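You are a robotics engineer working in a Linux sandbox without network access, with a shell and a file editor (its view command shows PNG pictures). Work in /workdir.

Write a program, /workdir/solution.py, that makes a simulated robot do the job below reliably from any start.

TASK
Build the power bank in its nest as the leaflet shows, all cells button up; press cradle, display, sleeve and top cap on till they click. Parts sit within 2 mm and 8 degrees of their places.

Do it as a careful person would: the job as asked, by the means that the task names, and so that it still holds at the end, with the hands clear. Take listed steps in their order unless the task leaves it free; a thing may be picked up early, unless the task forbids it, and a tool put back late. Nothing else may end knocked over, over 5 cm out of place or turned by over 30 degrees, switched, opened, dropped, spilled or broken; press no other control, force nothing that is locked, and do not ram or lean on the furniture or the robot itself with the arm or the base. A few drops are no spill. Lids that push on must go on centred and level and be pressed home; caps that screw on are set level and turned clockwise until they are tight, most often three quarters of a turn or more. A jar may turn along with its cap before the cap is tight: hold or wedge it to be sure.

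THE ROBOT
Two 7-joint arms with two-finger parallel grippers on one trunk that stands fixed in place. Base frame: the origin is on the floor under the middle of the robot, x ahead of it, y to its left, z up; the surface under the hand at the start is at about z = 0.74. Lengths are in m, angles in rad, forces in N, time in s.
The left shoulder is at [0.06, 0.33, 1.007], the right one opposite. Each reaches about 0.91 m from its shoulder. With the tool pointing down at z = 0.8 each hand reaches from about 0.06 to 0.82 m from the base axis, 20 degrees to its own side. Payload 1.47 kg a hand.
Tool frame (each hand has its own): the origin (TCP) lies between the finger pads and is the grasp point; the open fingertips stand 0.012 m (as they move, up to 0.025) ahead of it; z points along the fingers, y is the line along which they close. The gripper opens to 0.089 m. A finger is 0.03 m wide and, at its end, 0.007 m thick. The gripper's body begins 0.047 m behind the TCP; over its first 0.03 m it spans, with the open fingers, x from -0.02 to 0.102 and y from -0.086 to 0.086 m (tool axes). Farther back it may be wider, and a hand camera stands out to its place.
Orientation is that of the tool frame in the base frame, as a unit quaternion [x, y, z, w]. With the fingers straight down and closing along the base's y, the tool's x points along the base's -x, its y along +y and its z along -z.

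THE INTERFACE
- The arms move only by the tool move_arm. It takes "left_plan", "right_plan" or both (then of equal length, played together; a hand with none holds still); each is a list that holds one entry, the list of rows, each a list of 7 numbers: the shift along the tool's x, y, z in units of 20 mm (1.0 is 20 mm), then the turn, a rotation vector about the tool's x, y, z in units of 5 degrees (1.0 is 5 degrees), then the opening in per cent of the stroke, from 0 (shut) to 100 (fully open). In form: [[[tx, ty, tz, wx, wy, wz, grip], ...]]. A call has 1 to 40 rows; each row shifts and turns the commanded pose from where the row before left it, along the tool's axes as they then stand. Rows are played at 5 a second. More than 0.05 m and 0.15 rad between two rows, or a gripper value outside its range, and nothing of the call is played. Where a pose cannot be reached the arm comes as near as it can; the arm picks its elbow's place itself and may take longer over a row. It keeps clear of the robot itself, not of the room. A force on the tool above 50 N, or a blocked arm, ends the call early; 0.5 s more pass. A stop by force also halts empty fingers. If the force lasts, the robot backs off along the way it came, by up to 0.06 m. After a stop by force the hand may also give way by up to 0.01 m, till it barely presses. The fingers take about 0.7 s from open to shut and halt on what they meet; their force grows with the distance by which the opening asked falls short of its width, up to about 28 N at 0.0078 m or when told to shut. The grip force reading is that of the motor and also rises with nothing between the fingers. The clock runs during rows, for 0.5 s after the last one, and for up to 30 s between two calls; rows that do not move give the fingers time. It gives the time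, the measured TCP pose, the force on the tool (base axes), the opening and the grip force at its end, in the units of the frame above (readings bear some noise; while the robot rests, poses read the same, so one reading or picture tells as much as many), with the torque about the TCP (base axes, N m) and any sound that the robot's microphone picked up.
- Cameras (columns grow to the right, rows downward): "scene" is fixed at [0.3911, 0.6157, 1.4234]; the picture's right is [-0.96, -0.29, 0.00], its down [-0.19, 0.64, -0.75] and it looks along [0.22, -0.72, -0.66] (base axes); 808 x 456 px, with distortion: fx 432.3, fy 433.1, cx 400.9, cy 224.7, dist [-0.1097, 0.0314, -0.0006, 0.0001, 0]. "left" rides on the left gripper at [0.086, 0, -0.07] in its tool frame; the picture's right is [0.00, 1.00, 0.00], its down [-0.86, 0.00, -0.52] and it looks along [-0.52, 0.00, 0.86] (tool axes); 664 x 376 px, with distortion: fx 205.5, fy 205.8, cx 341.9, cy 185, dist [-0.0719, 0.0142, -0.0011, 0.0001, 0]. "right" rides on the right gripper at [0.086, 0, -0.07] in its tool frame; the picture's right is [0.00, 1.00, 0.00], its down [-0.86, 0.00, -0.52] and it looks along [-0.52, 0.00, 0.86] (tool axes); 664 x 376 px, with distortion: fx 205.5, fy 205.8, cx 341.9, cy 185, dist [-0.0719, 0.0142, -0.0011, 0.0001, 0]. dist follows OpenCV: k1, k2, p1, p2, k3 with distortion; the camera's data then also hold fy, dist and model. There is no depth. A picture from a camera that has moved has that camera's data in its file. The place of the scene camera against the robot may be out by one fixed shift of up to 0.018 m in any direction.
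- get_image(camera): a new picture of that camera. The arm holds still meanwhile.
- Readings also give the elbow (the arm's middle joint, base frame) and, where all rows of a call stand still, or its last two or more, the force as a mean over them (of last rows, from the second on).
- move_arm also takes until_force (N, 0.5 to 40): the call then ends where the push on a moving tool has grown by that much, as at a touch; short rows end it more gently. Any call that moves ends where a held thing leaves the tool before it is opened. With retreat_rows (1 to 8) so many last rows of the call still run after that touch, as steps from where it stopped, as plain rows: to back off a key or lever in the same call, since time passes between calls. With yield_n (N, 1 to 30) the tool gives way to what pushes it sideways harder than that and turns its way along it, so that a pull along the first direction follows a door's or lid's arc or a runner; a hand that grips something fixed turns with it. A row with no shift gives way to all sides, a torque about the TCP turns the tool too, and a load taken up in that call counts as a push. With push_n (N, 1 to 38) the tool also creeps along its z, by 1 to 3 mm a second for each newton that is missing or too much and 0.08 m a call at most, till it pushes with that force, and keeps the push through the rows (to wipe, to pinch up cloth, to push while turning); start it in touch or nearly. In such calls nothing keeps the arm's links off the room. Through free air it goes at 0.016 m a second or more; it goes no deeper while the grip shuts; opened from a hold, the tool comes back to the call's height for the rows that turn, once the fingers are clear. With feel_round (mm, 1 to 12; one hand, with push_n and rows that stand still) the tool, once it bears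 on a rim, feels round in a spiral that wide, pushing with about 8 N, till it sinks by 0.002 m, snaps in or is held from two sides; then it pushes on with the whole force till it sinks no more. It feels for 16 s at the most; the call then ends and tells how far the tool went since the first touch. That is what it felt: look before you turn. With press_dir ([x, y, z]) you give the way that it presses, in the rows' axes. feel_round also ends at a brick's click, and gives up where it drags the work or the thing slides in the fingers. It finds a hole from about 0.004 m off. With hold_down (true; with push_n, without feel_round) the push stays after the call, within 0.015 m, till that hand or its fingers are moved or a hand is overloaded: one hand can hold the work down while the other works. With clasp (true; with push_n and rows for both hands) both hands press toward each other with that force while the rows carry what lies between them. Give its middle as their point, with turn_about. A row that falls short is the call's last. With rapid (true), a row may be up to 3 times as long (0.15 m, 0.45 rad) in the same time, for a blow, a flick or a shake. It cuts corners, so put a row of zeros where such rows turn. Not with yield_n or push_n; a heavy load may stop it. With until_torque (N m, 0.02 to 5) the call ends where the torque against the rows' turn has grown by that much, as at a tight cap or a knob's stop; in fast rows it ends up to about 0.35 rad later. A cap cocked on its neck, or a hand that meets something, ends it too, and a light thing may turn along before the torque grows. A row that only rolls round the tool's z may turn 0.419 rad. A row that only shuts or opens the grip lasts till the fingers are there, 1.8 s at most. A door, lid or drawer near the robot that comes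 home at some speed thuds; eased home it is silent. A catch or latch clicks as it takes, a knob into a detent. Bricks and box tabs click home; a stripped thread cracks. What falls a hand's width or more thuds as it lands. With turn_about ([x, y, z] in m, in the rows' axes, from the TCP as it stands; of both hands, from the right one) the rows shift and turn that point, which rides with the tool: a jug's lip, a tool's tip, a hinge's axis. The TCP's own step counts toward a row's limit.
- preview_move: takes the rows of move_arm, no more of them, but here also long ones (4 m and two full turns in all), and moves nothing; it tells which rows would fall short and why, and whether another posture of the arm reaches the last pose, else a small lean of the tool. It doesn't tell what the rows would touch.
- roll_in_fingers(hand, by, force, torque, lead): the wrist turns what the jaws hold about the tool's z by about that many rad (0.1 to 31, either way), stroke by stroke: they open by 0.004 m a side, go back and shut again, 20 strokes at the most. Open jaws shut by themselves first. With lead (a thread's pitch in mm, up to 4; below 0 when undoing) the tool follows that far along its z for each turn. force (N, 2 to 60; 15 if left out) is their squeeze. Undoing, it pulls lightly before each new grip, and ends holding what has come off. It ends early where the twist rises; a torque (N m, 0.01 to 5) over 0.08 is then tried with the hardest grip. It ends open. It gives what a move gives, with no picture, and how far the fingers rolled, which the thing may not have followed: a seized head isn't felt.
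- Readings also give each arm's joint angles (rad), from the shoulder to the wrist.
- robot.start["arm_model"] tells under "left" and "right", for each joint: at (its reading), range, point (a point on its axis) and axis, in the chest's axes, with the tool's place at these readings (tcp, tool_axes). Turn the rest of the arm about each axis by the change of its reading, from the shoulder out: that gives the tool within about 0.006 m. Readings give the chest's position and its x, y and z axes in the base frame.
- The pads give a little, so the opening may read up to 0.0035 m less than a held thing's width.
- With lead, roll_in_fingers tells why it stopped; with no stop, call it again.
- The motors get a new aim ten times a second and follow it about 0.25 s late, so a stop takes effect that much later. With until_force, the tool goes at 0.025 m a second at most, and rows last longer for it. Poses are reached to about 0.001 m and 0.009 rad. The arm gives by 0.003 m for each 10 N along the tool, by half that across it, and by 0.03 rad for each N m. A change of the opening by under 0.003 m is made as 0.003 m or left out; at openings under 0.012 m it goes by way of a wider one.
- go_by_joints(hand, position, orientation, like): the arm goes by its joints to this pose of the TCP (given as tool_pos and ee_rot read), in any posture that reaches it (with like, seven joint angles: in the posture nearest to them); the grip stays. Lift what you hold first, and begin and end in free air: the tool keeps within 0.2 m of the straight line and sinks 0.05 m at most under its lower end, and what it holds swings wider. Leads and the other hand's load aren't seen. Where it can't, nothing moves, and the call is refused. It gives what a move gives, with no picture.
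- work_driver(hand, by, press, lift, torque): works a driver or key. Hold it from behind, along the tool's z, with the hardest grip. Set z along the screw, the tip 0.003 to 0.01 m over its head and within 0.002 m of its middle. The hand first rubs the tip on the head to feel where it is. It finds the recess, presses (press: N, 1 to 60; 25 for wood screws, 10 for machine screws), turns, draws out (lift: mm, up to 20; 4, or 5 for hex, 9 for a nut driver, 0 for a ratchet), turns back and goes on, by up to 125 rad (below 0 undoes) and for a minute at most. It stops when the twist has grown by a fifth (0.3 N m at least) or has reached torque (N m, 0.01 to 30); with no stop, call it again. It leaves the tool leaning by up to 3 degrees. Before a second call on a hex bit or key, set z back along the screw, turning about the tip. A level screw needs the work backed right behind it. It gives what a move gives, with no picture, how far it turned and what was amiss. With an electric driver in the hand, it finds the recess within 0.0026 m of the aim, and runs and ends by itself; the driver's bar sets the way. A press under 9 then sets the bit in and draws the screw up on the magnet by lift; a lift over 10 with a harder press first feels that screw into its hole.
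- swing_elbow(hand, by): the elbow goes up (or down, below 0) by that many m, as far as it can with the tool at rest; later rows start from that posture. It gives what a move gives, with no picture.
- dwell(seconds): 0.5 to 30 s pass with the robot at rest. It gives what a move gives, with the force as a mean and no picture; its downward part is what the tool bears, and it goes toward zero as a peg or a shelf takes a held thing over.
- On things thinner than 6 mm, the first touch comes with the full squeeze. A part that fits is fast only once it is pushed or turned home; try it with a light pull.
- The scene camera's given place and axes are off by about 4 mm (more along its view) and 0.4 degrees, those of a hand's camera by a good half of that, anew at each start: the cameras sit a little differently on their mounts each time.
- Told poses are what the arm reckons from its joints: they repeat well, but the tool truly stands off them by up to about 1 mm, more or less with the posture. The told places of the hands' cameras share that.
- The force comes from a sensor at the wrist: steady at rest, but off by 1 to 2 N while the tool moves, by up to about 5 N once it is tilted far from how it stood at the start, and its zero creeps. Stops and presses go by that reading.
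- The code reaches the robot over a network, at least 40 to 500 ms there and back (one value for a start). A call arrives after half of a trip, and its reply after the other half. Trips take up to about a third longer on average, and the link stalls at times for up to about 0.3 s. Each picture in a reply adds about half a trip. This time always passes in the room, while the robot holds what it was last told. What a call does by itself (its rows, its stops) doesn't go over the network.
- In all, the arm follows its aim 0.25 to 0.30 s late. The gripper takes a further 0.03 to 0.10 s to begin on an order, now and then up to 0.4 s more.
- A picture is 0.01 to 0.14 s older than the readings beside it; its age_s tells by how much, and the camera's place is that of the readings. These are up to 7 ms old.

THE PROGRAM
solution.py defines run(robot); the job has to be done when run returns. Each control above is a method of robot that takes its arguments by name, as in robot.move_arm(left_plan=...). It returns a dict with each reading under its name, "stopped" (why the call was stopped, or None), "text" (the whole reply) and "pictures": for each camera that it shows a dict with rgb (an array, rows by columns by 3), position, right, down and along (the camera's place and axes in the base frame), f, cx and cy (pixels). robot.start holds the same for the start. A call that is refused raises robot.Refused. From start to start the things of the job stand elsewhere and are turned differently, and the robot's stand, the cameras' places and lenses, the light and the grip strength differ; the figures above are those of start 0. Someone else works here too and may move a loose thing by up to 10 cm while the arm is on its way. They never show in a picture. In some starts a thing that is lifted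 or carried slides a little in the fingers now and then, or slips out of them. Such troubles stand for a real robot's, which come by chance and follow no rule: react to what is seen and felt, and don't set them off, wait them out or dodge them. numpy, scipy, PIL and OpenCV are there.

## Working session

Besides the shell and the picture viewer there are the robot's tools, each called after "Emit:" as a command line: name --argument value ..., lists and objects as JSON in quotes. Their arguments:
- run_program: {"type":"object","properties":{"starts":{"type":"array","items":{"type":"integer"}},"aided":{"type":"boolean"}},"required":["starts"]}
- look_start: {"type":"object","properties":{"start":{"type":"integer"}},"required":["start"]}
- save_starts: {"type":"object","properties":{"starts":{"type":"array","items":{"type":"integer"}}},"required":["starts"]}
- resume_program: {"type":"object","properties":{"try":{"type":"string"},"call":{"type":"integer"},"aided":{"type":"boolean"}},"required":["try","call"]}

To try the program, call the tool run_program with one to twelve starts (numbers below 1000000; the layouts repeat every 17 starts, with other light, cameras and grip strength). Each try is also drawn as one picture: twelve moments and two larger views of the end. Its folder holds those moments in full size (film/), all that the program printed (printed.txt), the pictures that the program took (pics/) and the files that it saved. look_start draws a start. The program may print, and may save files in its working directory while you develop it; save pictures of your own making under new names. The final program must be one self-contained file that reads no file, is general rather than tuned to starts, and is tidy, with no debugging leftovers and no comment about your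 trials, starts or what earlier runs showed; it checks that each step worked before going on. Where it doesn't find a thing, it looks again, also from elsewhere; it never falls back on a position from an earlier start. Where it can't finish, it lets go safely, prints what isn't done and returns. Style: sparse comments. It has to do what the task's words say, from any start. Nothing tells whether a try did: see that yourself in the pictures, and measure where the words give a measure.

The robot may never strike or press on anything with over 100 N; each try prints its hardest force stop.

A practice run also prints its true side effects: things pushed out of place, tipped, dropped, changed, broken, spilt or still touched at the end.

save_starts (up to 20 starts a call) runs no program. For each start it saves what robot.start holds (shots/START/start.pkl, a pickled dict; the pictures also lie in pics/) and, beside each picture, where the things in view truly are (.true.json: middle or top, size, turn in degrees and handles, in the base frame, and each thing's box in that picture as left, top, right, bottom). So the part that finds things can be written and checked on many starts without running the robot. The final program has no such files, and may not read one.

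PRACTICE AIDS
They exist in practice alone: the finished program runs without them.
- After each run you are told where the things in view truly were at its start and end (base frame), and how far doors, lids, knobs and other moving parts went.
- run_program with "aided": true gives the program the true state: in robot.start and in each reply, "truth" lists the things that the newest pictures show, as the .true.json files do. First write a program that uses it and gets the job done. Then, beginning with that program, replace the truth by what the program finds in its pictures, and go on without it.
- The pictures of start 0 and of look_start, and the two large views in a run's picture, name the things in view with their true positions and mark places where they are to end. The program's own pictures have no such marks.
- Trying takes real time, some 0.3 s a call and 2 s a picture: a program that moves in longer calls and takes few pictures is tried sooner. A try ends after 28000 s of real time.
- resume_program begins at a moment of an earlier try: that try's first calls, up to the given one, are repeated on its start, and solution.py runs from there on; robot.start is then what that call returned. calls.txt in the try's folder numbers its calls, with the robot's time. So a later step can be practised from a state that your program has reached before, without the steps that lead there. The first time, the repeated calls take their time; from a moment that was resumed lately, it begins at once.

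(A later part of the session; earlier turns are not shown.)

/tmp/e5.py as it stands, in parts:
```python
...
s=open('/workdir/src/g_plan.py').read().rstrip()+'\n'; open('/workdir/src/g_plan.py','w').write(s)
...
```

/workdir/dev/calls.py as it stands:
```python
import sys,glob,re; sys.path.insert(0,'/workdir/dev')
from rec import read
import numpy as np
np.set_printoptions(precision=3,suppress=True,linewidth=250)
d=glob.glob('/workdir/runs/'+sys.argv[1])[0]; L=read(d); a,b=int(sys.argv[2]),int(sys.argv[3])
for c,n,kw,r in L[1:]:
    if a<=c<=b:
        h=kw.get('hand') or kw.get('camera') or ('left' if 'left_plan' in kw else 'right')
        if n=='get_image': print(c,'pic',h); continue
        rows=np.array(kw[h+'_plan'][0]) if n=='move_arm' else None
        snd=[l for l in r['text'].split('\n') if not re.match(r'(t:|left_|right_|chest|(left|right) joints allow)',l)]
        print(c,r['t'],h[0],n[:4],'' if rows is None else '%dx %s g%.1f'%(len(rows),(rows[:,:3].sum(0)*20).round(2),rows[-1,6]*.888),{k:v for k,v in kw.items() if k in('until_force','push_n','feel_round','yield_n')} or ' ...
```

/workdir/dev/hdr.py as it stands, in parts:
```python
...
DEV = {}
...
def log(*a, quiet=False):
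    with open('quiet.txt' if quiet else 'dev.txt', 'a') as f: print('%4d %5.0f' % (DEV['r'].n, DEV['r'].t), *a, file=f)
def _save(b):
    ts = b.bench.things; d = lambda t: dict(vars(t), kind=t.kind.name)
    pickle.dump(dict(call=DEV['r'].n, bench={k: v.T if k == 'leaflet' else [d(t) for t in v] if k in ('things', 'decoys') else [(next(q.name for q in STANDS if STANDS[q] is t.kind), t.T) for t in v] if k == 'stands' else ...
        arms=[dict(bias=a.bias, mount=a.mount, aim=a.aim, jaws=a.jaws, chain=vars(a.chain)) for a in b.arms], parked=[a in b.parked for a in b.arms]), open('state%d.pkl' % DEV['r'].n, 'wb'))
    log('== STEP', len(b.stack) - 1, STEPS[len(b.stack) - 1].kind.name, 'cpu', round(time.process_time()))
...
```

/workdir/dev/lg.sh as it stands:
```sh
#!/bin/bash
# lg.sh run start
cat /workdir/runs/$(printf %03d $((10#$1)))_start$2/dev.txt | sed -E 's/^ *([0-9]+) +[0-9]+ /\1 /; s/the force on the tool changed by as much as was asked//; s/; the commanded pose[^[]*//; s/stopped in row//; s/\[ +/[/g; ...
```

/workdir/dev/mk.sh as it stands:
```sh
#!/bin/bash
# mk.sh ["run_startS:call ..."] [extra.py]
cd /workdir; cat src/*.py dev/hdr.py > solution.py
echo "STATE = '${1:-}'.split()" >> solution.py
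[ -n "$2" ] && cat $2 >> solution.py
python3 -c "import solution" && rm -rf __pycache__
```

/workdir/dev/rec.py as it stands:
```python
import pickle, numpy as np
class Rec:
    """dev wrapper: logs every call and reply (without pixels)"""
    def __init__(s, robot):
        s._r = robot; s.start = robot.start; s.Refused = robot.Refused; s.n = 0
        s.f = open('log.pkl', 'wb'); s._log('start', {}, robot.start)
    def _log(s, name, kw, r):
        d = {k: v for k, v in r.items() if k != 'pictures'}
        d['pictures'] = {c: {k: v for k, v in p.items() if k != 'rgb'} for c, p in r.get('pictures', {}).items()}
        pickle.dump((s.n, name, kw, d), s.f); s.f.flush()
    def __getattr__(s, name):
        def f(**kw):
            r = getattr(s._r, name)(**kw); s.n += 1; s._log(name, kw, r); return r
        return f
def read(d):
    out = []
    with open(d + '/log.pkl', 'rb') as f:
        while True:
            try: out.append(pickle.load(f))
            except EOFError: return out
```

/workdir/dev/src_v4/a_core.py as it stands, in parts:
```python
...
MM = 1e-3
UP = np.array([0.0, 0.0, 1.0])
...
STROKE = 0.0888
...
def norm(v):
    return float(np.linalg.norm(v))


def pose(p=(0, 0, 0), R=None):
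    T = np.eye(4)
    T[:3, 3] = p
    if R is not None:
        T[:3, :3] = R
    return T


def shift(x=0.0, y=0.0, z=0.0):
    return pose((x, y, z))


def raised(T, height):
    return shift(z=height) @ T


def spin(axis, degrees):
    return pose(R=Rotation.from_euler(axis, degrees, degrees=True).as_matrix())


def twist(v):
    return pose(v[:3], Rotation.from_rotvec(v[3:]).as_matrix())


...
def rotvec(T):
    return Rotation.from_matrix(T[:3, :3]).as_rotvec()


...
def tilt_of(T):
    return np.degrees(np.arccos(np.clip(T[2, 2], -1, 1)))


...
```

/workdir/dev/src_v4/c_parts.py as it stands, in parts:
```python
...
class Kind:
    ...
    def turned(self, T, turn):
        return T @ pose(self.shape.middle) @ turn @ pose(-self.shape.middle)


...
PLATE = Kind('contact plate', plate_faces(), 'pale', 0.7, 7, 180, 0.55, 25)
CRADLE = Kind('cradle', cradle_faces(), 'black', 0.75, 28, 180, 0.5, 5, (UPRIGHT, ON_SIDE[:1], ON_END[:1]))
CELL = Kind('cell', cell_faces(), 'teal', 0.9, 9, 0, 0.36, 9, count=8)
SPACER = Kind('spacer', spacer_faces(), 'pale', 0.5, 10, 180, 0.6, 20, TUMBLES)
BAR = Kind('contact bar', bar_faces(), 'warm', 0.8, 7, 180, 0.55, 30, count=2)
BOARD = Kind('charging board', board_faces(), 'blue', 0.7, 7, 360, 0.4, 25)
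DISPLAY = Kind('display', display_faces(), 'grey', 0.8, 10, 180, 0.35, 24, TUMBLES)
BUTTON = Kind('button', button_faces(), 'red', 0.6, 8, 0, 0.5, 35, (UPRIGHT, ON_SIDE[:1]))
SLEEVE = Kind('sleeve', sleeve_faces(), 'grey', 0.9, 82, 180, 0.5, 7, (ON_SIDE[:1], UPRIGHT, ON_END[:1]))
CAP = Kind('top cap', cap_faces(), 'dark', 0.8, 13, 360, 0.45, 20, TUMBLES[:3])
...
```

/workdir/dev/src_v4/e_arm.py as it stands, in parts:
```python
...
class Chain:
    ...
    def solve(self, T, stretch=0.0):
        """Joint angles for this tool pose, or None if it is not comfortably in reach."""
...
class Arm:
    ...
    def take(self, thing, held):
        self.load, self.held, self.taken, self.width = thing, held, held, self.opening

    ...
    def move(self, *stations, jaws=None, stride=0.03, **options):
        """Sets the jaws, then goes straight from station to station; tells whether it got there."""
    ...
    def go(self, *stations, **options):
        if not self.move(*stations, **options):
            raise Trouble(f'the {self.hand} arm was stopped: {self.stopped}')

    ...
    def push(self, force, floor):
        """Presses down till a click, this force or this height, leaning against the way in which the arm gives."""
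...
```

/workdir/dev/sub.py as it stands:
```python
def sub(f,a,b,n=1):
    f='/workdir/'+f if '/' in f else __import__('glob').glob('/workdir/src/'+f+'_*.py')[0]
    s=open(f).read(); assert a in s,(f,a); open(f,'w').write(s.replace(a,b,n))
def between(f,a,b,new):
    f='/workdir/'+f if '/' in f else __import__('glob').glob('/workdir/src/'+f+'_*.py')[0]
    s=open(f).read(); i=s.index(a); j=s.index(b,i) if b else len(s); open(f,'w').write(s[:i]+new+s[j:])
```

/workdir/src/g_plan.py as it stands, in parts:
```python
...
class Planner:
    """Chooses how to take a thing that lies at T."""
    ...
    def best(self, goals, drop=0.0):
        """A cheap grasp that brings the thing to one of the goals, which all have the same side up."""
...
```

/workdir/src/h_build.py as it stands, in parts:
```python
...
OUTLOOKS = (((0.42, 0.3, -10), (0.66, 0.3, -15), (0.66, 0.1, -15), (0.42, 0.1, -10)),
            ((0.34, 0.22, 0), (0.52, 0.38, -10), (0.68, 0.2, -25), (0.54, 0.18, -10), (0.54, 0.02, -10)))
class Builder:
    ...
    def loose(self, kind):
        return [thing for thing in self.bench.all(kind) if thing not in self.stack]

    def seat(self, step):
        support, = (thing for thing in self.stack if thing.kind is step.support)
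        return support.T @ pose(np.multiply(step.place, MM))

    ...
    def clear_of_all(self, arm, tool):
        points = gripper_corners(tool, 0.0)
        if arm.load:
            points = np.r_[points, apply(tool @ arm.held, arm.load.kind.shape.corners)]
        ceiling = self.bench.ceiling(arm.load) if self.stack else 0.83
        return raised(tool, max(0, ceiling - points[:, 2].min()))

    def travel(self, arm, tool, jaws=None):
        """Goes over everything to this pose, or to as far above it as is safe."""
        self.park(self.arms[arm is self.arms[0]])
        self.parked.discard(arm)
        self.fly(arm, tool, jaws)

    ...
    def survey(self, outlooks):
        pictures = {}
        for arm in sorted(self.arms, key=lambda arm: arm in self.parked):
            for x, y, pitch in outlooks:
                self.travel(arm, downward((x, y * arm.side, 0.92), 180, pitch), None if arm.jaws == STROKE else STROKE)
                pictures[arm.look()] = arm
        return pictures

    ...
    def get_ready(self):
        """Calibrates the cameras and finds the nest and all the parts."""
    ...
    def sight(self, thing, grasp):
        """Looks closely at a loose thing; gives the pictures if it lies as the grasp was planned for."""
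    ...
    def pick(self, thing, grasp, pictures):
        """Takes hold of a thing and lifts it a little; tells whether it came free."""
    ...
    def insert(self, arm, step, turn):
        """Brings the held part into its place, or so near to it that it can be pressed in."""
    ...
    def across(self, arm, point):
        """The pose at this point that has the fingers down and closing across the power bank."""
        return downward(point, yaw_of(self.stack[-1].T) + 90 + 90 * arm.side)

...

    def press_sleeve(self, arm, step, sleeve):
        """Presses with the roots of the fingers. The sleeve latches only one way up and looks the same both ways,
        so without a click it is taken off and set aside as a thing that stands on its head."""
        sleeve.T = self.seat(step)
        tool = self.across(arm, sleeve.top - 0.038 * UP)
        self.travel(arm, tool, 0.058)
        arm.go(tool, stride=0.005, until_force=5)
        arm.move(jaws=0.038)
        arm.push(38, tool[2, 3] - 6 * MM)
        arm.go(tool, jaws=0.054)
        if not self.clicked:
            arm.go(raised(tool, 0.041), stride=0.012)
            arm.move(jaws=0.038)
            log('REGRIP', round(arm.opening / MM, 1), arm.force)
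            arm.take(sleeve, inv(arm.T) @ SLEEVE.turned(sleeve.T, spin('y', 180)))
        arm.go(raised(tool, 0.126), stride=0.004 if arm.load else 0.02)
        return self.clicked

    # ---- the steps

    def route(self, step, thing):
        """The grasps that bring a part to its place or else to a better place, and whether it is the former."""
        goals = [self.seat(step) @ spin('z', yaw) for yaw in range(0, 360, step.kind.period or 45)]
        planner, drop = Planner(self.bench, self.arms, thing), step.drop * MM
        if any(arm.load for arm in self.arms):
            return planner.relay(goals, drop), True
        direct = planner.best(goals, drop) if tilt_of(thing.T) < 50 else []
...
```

```bash
cd /workdir && cat runs/*/dev.txt | grep -o 'heard.*' | sort | uniq -c; cat > /tmp/p.py <<'EOF'
import sys,glob; sys.path.insert(0,'/workdir/dev')
from rec import read
import numpy as np
d=[]
for f in sorted(glob.glob('/workdir/runs/025_*')):
    L=[x for x in read(f) if x[1]=='move_arm']
    for a,b in zip(L,L[1:]):
        for h in ('left','right'):
            if a[3][h+'_contact_force'][2]>8 and b[3][h+'_contact_force'][2]<5 and h+'_plan' in b[2]:
                d.append((round(1e3*(b[3][h+'_tool_pos'][2]-a[3][h+'_tool_pos'][2]),1), b[3][h+'_contact_force'][2]))
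d=np.array(d); print(len(d)); print(np.sort(d[:,0])); print(np.sort(d[:,1]))
EOF
python3 /tmp/p.py
```

```text
      1 heard: pop
     79 heard: snap
      7 heard: thud
47
[-0.1  0.   0.   0.   0.   0.1  0.1  0.1  0.1  0.1  0.1  0.1  0.1  0.1
  0.2  0.2  0.2  0.2  0.2  0.2  0.2  0.2  0.2  0.2  0.2  0.2  0.2  0.2
  0.2  0.3  0.3  0.3  0.3  0.3  0.3  0.3  0.3  0.3  0.3  0.3  0.4  0.4
  0.4  0.4  0.4  0.4  0.5]
[-0.1  0.1  0.3  0.4  0.4  0.4  0.4  0.5  0.6  0.6  0.6  0.6  0.6  0.7
  0.7  0.7  0.8  0.8  0.9  0.9  0.9  1.   1.   1.   1.   1.1  1.1  1.1
  1.1  1.2  1.2  1.2  1.3  1.3  1.4  1.4  1.5  1.6  1.6  1.8  1.8  2.
  2.1  2.2  2.9  3.5  4.6]
```

```bash
cd /workdir && cat > /tmp/e.py <<'EOF'
import sys; sys.path.insert(0,'/workdir/dev')
from sub import *
between('h','''    def press_sleeve(''','''    # ---- the steps''','''    def press_sleeve(self, arm, step, sleeve):
        """Presses with the roots of the fingers. The sleeve latches only one way up and looks the same both ways,
        so without a click it is drawn off again as a thing that stands on its head."""
        sleeve.T = self.seat(step)
        tool = self.across(arm, sleeve.top - 0.038 * UP)
        self.travel(arm, tool, 0.058)
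        arm.go(tool, stride=0.005, until_force=5)
        arm.move(jaws=0.038)
        gripped = abs(arm.opening - SLEEVE.size[1]) < 2 * MM
        if gripped:
            arm.push(38, tool[2, 3] - 6 * MM)
        arm.go(tool, raised(tool, 0.041), jaws=0.054, stride=0.012)
        if gripped and not self.clicked:
            arm.move(jaws=0.038)
            log('REGRIP', round(arm.opening / MM, 1), arm.force)
            sleeve.T = SLEEVE.turned(sleeve.T, spin('y', 180))
            arm.take(sleeve, inv(arm.T) @ sleeve.T)
        arm.go(raised(tool, 0.126), stride=0.004 if arm.load else 0.02)
        return self.clicked

''')
sub('dev/hdr.py','''*a, file=f)
''','''*a, file=f)
    if a[0] == 'TROUBLE':
        DEV['troubles'] = DEV.get('troubles', 0) + 1
        if DEV['troubles'] >= DEV.get('max', 99): raise RuntimeError('enough')
''')
EOF
python3 /tmp/e.py; echo "DEV['max'] = 2" > dev/max2.py; echo "DEV['max'] = 4" > dev/max4.py; dev/mk.sh "025_start18:406" dev/max2.py
```

```text
(no output)
```

Emit:
resume_program --try "025_start18" --call 406 --aided true

```text
start 18: the program ran to its end; ended at 906 s after 116 calls; force stops 0; side effects: none; picture: runs/028_start18/film.png
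truly, at the start (base frame, m): contact plate middle [0.495, 0.145, 0.755], turned -90.0 degrees; lithium cell middle [0.621, -0.125, 0.778], turned 166.0 degrees; lithium cell middle [0.732, 0.035, 0.778], turned -178.0 degrees; lithium cell middle [0.568, -0.186, 0.778], turned -28.0 degrees; lithium cell middle [0.73, -0.246, 0.778], turned 179.0 degrees; lithium cell middle [0.729, -0.12, 0.778], turned 6.0 degrees; lithium cell middle [0.621, -0.05, 0.778], turned 30.0 degrees; lithium cell middle [0.61, -0.183, 0.778], turned 136.0 degrees; lithium cell middle [0.685, -0.253, 0.778], turned 19.0 degrees; cell spacer middle [0.671, 0.054, 0.756], turned -61.0 degrees; contact bar middle [0.485, 0.27, 0.758], turned -90.0 degrees; contact bar middle [0.53, 0.27, 0.758], turned -90.0 degrees; charging board middle [0.6, 0.27, 0.76], turned -90.0 degrees; power button cap middle [0.733, 0.192, 0.751], turned 35.0 degrees; cell cradle middle [0.65, 0.159, 0.76], turned 111.0 degrees; charge display middle [0.652, 0.362, 0.749], turned -114.0 degrees
truly, at the end (base frame, m): cell spacer middle [0.57, 0.014, 0.825], turned -90.0 degrees; charging board middle [0.57, 0.014, 0.838], turned -90.0 degrees; power button cap middle [0.57, -0.015, 0.838], turned 41.0 degrees; charge display middle [0.57, 0.008, 0.838], turned 90.0 degrees; metal sleeve middle [0.571, 0.014, 0.797], turned -90.0 degrees; top cap middle [0.452, -0.1, 0.752], turned -135.0 degrees
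the sleeve slipped out of the fingers; looking again
the sleeve is not to be seen; looking again
stopped: RuntimeError('enough')
not done: sleeve, top cap
```

```bash
cd /workdir; W=160 dev/lg.sh 28 18 | tail -n +14 | head -50;  python3 dev/calls.py 028_start18 456 472 | cut -c1-200
```

```text
435 track spacer 0.42 [-0.2 0.42 0. -0.19] [0.09 1.37 0.38]
437 in hand sleeve [0.65 0.62 0.62 0.6] [0.04 0.01 -0.08 -0.04 0.07 -0.02]
438 lower [-0.62 -0.07 26.53] [0.1 0.1 -0.6]
439 FEEL [-2.42 0.63 0.03] [1.9 -1.1 0.2] : it sank and bears again, or is held from
440 push [568.84 23.23 3.03] 0.4 [1. -0.4 5.3] 0 
441 push [569.34 23.13 2.73] 0.0 [1.3 -0.1 10.5] 0 
442 push [569.24 23.23 2.63] 0.3 [1.4 -1.1 13.8] 0 
443 push [569.54 23.33 2.43] 0.4 [-0.6 0.2 19.] 0 
444 push [569.64 23.23 1.23] 0.5 [-1.4 0.6 23.1] 0 
450 push [570.54 15.33 5.44] 0.1 [-0.4 0.8 5.9] 0 
451 push [570.74 15.33 5.34] 0.2 [-2. 2.1 11.3] 0 
452 push [570.64 15.33 5.34] 0.3 [0.3 -0.5 15.] 0 
453 push [570.74 15.33 5.24] 0.3 [-1.4 0.8 21.1] 0 
454 push [570.64 15.33 5.14] 0.4 [-0.7 0.6 25.2] 0 
455 push [570.64 15.33 4.44] 0.5 [-1.2 1. 29.] 0 
456 push [571.14 15.33 3.34] 0.2 [0.6 0.3 31.2] 0 
457 push [571.04 15.33 3.24] 0.2 [-0.5 1.1 36.9] 0 
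458 push [571.04 15.33 3.24] 0.2 [0.1 -0.1 41.3] 0 
461 REGRIP 46.8 [0.6 0. -0.1]
462 TROUBLE the sleeve slipped out of the fingers
488 found sleeve hard 0.9 0.13 [570.98 14.56 877.77] 180
488 found sleeve hard 0.9 0.0 [571.31 15.12 796.87] 0
488 found sleeve hard 0.9 0.12 [573.34 16.4 825.21] 0
488 found sleeve hard 0.39 0.16 [785.55 194.89 766.47] 92
488 found sleeve hard 0.34 0.08 [677.71 -367.95 763.27] 90
488 found sleeve hard 0.34 0.1 [488.8 -363.14 764.56] 93
488 found sleeve hard 0.31 0.32 [812.57 -157.5 763.27] 90
488 found sleeve hard 0.3 0.12 [461.2 -78.61 762.06] 83
488 found sleeve hard 0.42 0.15 [454.7 -102.12 782.53] 5
488 found sleeve hard 0.34 0.09 [499.79 -341.34 785.91] 0
488 found sleeve hard 0.33 0.17 [789.03 -192.52 781.07] 0
488 found sleeve hard 0.33 0.06 [763.26 286.72 776.52] 4
488 found sleeve hard 0.32 0.07 [784.14 268.01 781.07] 0
488 found sleeve hard 0.41 0.15 [462.36 -91.84 781.12] 85
488 found sleeve hard 0.36 0.19 [765.69 -196.25 783.72] 90
488 found sleeve hard 0.35 0.05 [780.65 269.07 783.72] 90
488 found sleeve hard 0.34 0.07 [683.88 -352.52 783.72] 90
488 found sleeve hard 0.33 0.08 [773.18 240.36 783.72] 90
488 missing ['sleeve']
520 found sleeve hard 0.9 0.15 [571.34 15.88 876.18] 179
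520 found sleeve hard 0.9 0.0 [571.31 15.12 796.87] 0
520 found sleeve hard 0.9 0.09 [571.61 13.84 823.69] 0
520 found sleeve hard 0.31 0.32 [862.35 -148.37 763.27] 90
520 found sleeve hard 0.26 0.03 [296.64 491.92 763.27] 90
520 found sleeve hard 0.25 0.09 [865.25 185.73 763.27] 90
520 found sleeve hard 0.25 0.0 [834.48 492.94 763.27] 90
520 found sleeve hard 0.25 0.05 [297.17 -511.45 763.27] 90
520 found sleeve hard 0.35 0.36 [836.02 -168.01 781.07] 0
520 found sleeve hard 0.28 0.1 [845.89 192.45 781.07] 0
520 found sleeve hard 0.27 0.07 [850.23 64.93 781.07] 0
456 759.7 l move 1x [-0.89  1.36  4.04] g38.0  [570.9  15.4 797.1] [0.6, 0.3, 31.2] w46.8  
457 760.6 l move 1x [-0.7   0.9   4.03] g38.0  [570.8  15.4 797. ] [-0.5, 1.1, 36.9] w46.8  
458 761.5 l move 1x [-0.89  1.16  4.05] g38.0  [570.8  15.4 797. ] [0.1, -0.1, 41.3] w46.8  
459 762.8 l move 3x [  7.06 -10.57 -33.53] g38.0  [570.8  15.5 797.2] [0.5, 0.2, 0.2] w46.8  
460 765.1 l move 7x [  0.22  -0.28 -43.76] g54.0  [570.9  15.5 839.8] [0.5, 0.4, -0.2] w54.0  
461 766.9 l move 2x [0. 0. 0.] g38.0  [570.9  15.3 840.1] [0.6, 0.0, -0.1] w46.8  
462 771.5 l move 22x [  0.   0. -85.] g38.0  [570.7  15.5 919.9] [0.4, -0.1, -0.1] w38.4  stopped in row 21 (left hand): the held thing left the tool; the commanded pose is now the measured one
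463 773.7 l go_b   [419.7 300.6 919.3] [1.0, 0.2, -0.3] w38.4  
464 775.6 l move 3x [0. 0. 0.] g88.8  [419.8 300.4 919.6] [0.7, 0.3, -0.3] w88.8  
465 pic left
466 778.5 l go_b   [659.2 300.  920.3] [0.8, 0.4, 0.0] w88.8  
467 779.4 l move 1x [0. 0. 0.] g88.8  [659.2 300.  920.1] [1.0, 0.4, -0.1] w88.8  
468 pic left
469 781.9 l go_b   [660.3 100.7 920. ] [1.0, 0.4, 0.0] w88.8  
470 783.6 l move 1x [0. 0. 0.] g88.8  [660.1  99.6 919.8] [0.9, 0.3, -0.2] w88.8  
471 pic left
472 785.6 l go_b   [419.6  99.5 920.1] [0.7, -0.3, 0.4] w88.8  
```

```bash
cd /workdir && grep -H 'slipped' runs/*/dev.txt | sed 's/runs.//; s/.dev.txt//; s/TROUBLE the//; s/slipped.*//' ; cat dev/det3.py; cat dev/tr.py | head -40; sed -n 20,60p dev/lib.py
```

```text
015_start0:  51   111  contact plate 
015_start1: 203   385  cell 
015_start1: 324   623  display 
015_start9:  50    95  contact plate 
017_start16: 123   203  cell 
017_start16: 267   431  spacer 
017_start2: 203   376  cell 
017_start3: 235   524  cell 
017_start3: 423   898  cell 
017_start3: 469   984  cell 
017_start4: 325   620  contact bar 
025_start18: 189   307  cell 
025_start18: 506   844  sleeve 
025_start23: 187   303  cell 
025_start23: 298   471  contact bar 
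025_start26: 266   412  contact bar 
025_start28: 145   237  cell 
025_start33: 268   404  contact bar 
025_start33: 510   769  sleeve 
028_start18: 462   772  sleeve 
import pickle,numpy as np
R=[r for i in (0,1) for v in pickle.load(open('/tmp/det%d.pkl'%i,'rb')).values() for r in v]
for k in sorted({r[0] for r in R}):
    T=np.array([r[1:3] for r in R if r[0]==k and r[3]],float); F=np.array([r[1:3] for r in R if r[0]==k and not r[3]],float)
    if len(T): print(k,len(T),'score',np.percentile(T[:,0],[0,10,50]).round(2),'closure',np.percentile(T[:,1],[0,10,50]).round(),'| false',len(F),F[np.argsort(-F[:,0])[:3]].round(2).tolist() if len(F) else '')
import sys; sys.path.insert(0,'/workdir/dev')
from st import *
def states(n,s): return sorted(int(re.findall(r'state(\d+)',f)[0]) for f in glob.glob(rundir(n,s)+'/state*.pkl'))
@functools.cache
def robs(n,s): return rawobs(rundir(n,s))
def scene(n,s,c,last=True):
    """builder as it was at the observation of call c, the observed thing, the picture"""
    i=max(k for k in states(n,s) if k<c); B=state(n,s,i); x=next(x for x in allshots(n,s) if x[0]==c); arm=next(a for a in arms if a.hand==x[1])
    x[2]['rgb']=cv2.imread(x[2]['file'])[:,:,::-1]; p=rawpic((x[0],x[1],x[2],pose(arm.bias)@x[3],x[4]),arm.mount); del x[2]['rgb']; p.call,p.truth,p.file=c,x[4]['truth'],x[2]['file']
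    os_=[o for o in robs(n,s) if o['call']==c]; o=os_[0]; others=list(o['others']); thing=None
    for t in B.bench.things:
        if thing is None and t.kind.name==o['kind'] and (not others or others[0][0]!=t.kind.name or t not in B.stack and norm(others[0][1]-t.T)>.004): thing=t; t.T=o['T']
        else: t.T=others.pop(0)[1]
    return B,thing,p,arm
def lines(n,s,pat):
    return [(int(l.split()[0]),l) for l in open(rundir(n,s)+'/dev.txt') if re.search(pat,l)]
def whole(things,T):
    return Shape([(c,t.kind.name+sh) for t in things for c,(_,sh) in zip(apply(inv(T)@t.T,t.kind.shape.quads)/MM,t.kind.shape.faces)])
        if name == 'get_image':
            h = kw['camera']; p = dict(r['pictures'][h]); p['file'] = fs[len(out)]; p['rgb'] = cv2.imread(p['file'])[:, :, ::-1]
            out.append((c, h, p, pose(last[h + '_tool_pos'], Rotation.from_quat(last[h + '_ee_rot']).as_matrix()) if h != 'scene' else None, last))
    return out
def six(T): return np.r_[T[:3, 3] * 1e3, np.degrees(rotvec(T))].round(2)
def overlay(pic, shape, T, size=390, gamma=0.7, margin=6, lines=True):
    w = Window(pic, shape, T, 1.0, margin); z = size / max(w.width, w.height)
    w = Window(pic, shape, T, z, int(margin * z))
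    im = (255 * (w.image.clip(0, 255) / 255) ** (gamma / GAMMA)).astype(np.uint8)
    idx, _ = rasterize(apply(w.view @ T, shape.quads), w.focal, w.cx - .5, w.cy - .5, w.width, w.height)
    g = np.r_[shape.group, -1][idx]; e = np.zeros(g.shape, bool); e[:, :-1] |= g[:, 1:] != g[:, :-1]; e[:-1] |= g[1:] != g[:-1]
    if lines: im[e] = 0.4 * im[e] + 0.6 * np.array([255, 0, 255])
    out = np.zeros((size, size, 3), np.uint8); im = im[:size, :size]; out[:im.shape[0], :im.shape[1]] = im
    return out
def sheet(ims, f='/tmp/a.png', cols=4):
    ims = list(ims)
    while len(ims) % cols: ims.append(ims[0] * 0)
    cv2.imwrite(f, np.vstack([np.hstack(ims[i:i + cols]) for i in range(0, len(ims), cols)])[:, :, ::-1])
def tune(fn, obs, names, iters=6, leeway=(3, 3, 3, 3, 3, 3), fixed={}):
    """fit the dimensions of fn jointly with one pose per picture"""
    import inspect
    P = {k: v.default for k, v in inspect.signature(fn).parameters.items()}; P.update(fixed)
    obs = [[p, T, T] for p, T in obs]
    for it in range(iters):
        sh = Shape(fn(**P)); n = len(sh.shades)
        alts = [[Shape(fn(**{**P, k: P[k] + s * 0.2})) for s in (-1, 1)] for k in names]
        H = np.eye(len(names)) * 3.0; g = np.zeros(len(names)); sc = []
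        for o in obs:
            m = fit(sh, o[1], [o[0]], leeway, zooms=(0.5, 1.0) if it == 0 else (1.0,)); o[1] = T = m.T; sc.append(m.score)
            w = Window(o[0], sh, T); r = w.compare(sh, T, False)
            share = w.coverage(w.render(sh, T)[0], n + 2); body = share[..., :n].sum(2) > .5
            around = (w.valid & ~grow(body, 2)).astype(np.float32)[..., None] + 1e-4
            ground = blur(w.image * around, 2.) / blur(around, 2.); used = w.valid & grow(body, 5); gate = used[..., None].astype(np.float32)
            gain = ((blur(w.image.mean(2), 1.5)[used, None].clip(0) + 1.5) / 255) ** (1 / GAMMA - 1) / GAMMA
            def res(s, T):
                a = blur(w.coverage(w.render(s, T)[0], n + 2), .6); d = (w.image - a[..., :n] @ (255 * (r['colours'] / 255) ** GAMMA) - a[..., n:n + 1] * ground) * gate
                return ((blur(d, .6) - .85 * blur(d, 2.5))[used] * gain).ravel()
            r0 = res(sh, T); wt = 1 / (1 + r0 ** 2 / (9 * np.median(r0 ** 2) + 30))
            J = [(res(b, T) - res(a, T)) / 0.4 for a, b in alts]
            for i in range(6):
                d = np.eye(6)[i] * (0.2e-3 if i < 3 else np.radians(.4))
```

```bash
cd /workdir && cat > dev/sliplist.py <<'EOF'
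import sys,glob,re; sys.path.insert(0,'/workdir/dev')
from rec import read
import numpy as np
for f in sorted(glob.glob('/workdir/runs/0*')):
    if int(f.split('/')[-1][:3])<int(sys.argv[1]): continue
    try: txt=open(f+'/dev.txt').read()
    except: continue
    if 'slipped' not in txt: continue
    L={x[0]:x for x in read(f)}
    for l in txt.split('\n'):
        if 'gripped' in l or 'REGRIP' in l: g=int(l.split()[0])
        if 'slipped' in l:
            c=int(l.split()[0]); r=L[c][3]; h='left' if ('left_plan' in L[c][2] or L[c][2].get('hand')=='left') else 'right'
            p,p0=np.array(r[h+'_tool_pos']),np.array(L[g][3][h+'_tool_pos']); name=l.split('the ')[1].split(' slipped')[0].split()[-1]
            seen={}
            for k in range(c,c+30):
                if k in L and L[k][1]=='get_image':
                    for t in L[k][3].get('truth',[]):
                        if t['name'].endswith(name) and (name!='cell' or t['tilt']>3 or np.linalg.norm(np.subtract(t['centre'],p)[:2])<.012): seen[tuple(np.round(t['centre'],2))]=t
            t=min(seen.values(),key=lambda t:np.linalg.norm(np.subtract(t['centre'],p)[:2]),default=None)
            print(f.split('/')[-1],c,name,'+%d calls %.1fs'%(c-g,r['t']-L[g][3]['t']),((p-p0)*1e3).round(),'->',t and ((np.subtract(t['centre'],(*p[:2],.746))*1e3).round(),t['tilt']))
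EOF
python3 dev/sliplist.py 0
```

```text
015_start0 51 plate +3 calls 5.0s [  75. -131.   32.] -> (array([-3.,  1., 14.]), 4)
015_start1 203 cell +1 calls 1.5s [-1. -0. 86.] -> (array([ 2.,  2., 32.]), 0)
015_start1 324 display +2 calls 4.6s [ -47. -222.  126.] -> (array([-44., -33.,   7.]), 90)
015_start9 50 plate +2 calls 2.4s [ 15. -54.  87.] -> (array([3., 8., 8.]), 4)
017_start16 123 cell +1 calls 1.3s [-0.  1. 94.] -> (array([ 1.,  1., 32.]), 0)
017_start16 267 spacer +1 calls 1.6s [-0.  0. 93.] -> (array([-0.,  0., 10.]), 0)
017_start2 203 cell +1 calls 1.8s [-0. -0. 97.] -> (array([-1.,  0., 32.]), 0)
017_start3 235 cell +2 calls 4.0s [-21.  31.  98.] -> (array([-5., 36., 11.]), 86)
017_start3 423 cell +1 calls 1.7s [  0.   0. 122.] -> (array([6., 8., 9.]), 90)
017_start3 469 cell +5 calls 8.8s [-20. 256. 108.] -> (array([54., 11., 14.]), 80)
017_start4 325 bar +2 calls 3.7s [  50. -210.  118.] -> (array([135., 118.,   4.]), 0)
025_start18 189 cell +2 calls 2.6s [ 0.  0. 99.] -> (array([ 4., 13., 16.]), 64)
025_start18 506 sleeve +2 calls 2.8s [  0.  -0. 127.] -> None
025_start23 187 cell +2 calls 2.5s [-0.  0. 99.] -> (array([ 0., -0., 32.]), 0)
025_start23 298 bar +3 calls 4.2s [  50. -196.  120.] -> (array([-9., 36.,  4.]), 137)
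025_start26 266 bar +3 calls 3.4s [  4. -11. 103.] -> (array([-3., 10., 12.]), 180)
025_start28 145 cell +2 calls 2.6s [-0.  0. 98.] -> (array([ 0., -2., 32.]), 0)
025_start33 268 bar +2 calls 1.7s [-1.  0. 25.] -> (array([ 1.,  0., 12.]), 0)
025_start33 510 sleeve +6 calls 10.0s [-40.  37.  90.] -> None
028_start18 462 sleeve +1 calls 4.6s [-0.  0. 80.] -> (array([ 0., -1., 51.]), 180)
```

```bash
cd /workdir && cat > dev/exp6.py <<'EOF'
def scramble(self, kinds):
    rng = np.random.default_rng(int(abs(self.nest.T[0, 3]) * 1e7) % 100000)
    done = []
    for kind in kinds:
        try:
            thing = [t for t in self.loose(kind) if t not in done and (tilt_of(t.T) < 20 or kind is SLEEVE)][0]; done.append(thing)
            P = Planner(self.bench, self.arms, thing)
            goals = [shift(*self.nest.T[:2, 3], 0.83) @ spin('z', a) @ pose(R=thing.T[:3, :3]) for a in range(0, 360, 90)]
            g, = P.best(goals); arm = g.arm
            pics = self.sight(thing, g) or self.sight(thing, g)
            if not pics or not self.pick(thing, g, pics): continue
            up = raised(self.clear_of_all(arm, arm.aim), rng.uniform(0, 0.03) + 0.05 * (kind is SLEEVE))
            if kind is SLEEVE:
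                up = min((up @ spin('x', a * rng.uniform(30, 85)) for a in (-1, 1)), key=lambda T: arm.chain.solve(T) is None)
                if arm.chain.solve(up) is None: up = raised(arm.aim, 0.15) @ spin('y', 25)
            arm.go(self.clear_of_all(arm, arm.aim), up)
            way = (self.nest.T[:3, 3] - up[:3, 3]) * (1, 1, 0) * rng.uniform(0.0, 0.9) + rng.normal(0, 0.02, 3) * (1, 1, 0)
            end = pose(way) @ up @ twist(np.r_[0, 0, 0, rng.normal(0, 0.16, 3)])
            n = max(5, int(norm(way) / 0.04) + 1); turn = rotvec(inv(up) @ end)
            poses = [pose(way * i / n) @ up @ twist(np.r_[0, 0, 0, turn * i / n]) for i in range(n + 1)]
            rows = [[*(s[:3, 3] / 0.02), *(rotvec(s) / np.radians(5)), 100 * min((arm.jaws if i < n - 3 else arm.width + 0.012) / STROKE, 1)] for i, s in enumerate(inv(a) @ b for a, b in zip(poses, poses[1:]))]
            thing.T, thing.lost, arm.load = raised(end @ arm.held, -0.11), True, None
            arm.read(arm.robot.move_arm(**{arm.hand + '_plan': [np.array(rows).tolist()]})); arm.aim = arm.T.copy() if arm.stopped else end; arm.jaws = min(arm.width + 0.012, STROKE)
            log('DROPPED', kind.name, thing.middle / MM)
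        except Exception as e:
            log('skip', kind.name, repr(e))
            for a in self.arms:
                if a.load: a.load = None; a.move(jaws=STROKE)
def build(self):
    self.get_ready(); log.save(self)
    scramble(self, [PLATE, CRADLE, SPACER, BAR, BAR, BOARD, DISPLAY, BUTTON, CAP, CELL, CELL, CELL, SLEEVE])
    log.save(self)
    self.survey(OUTLOOKS[0]); self.survey(OUTLOOKS[1]); log.save(self)
    self.parked = set(self.arms)
Builder.build = build
EOF
dev/mk.sh "" dev/exp6.py
```

```text
(no output)
```

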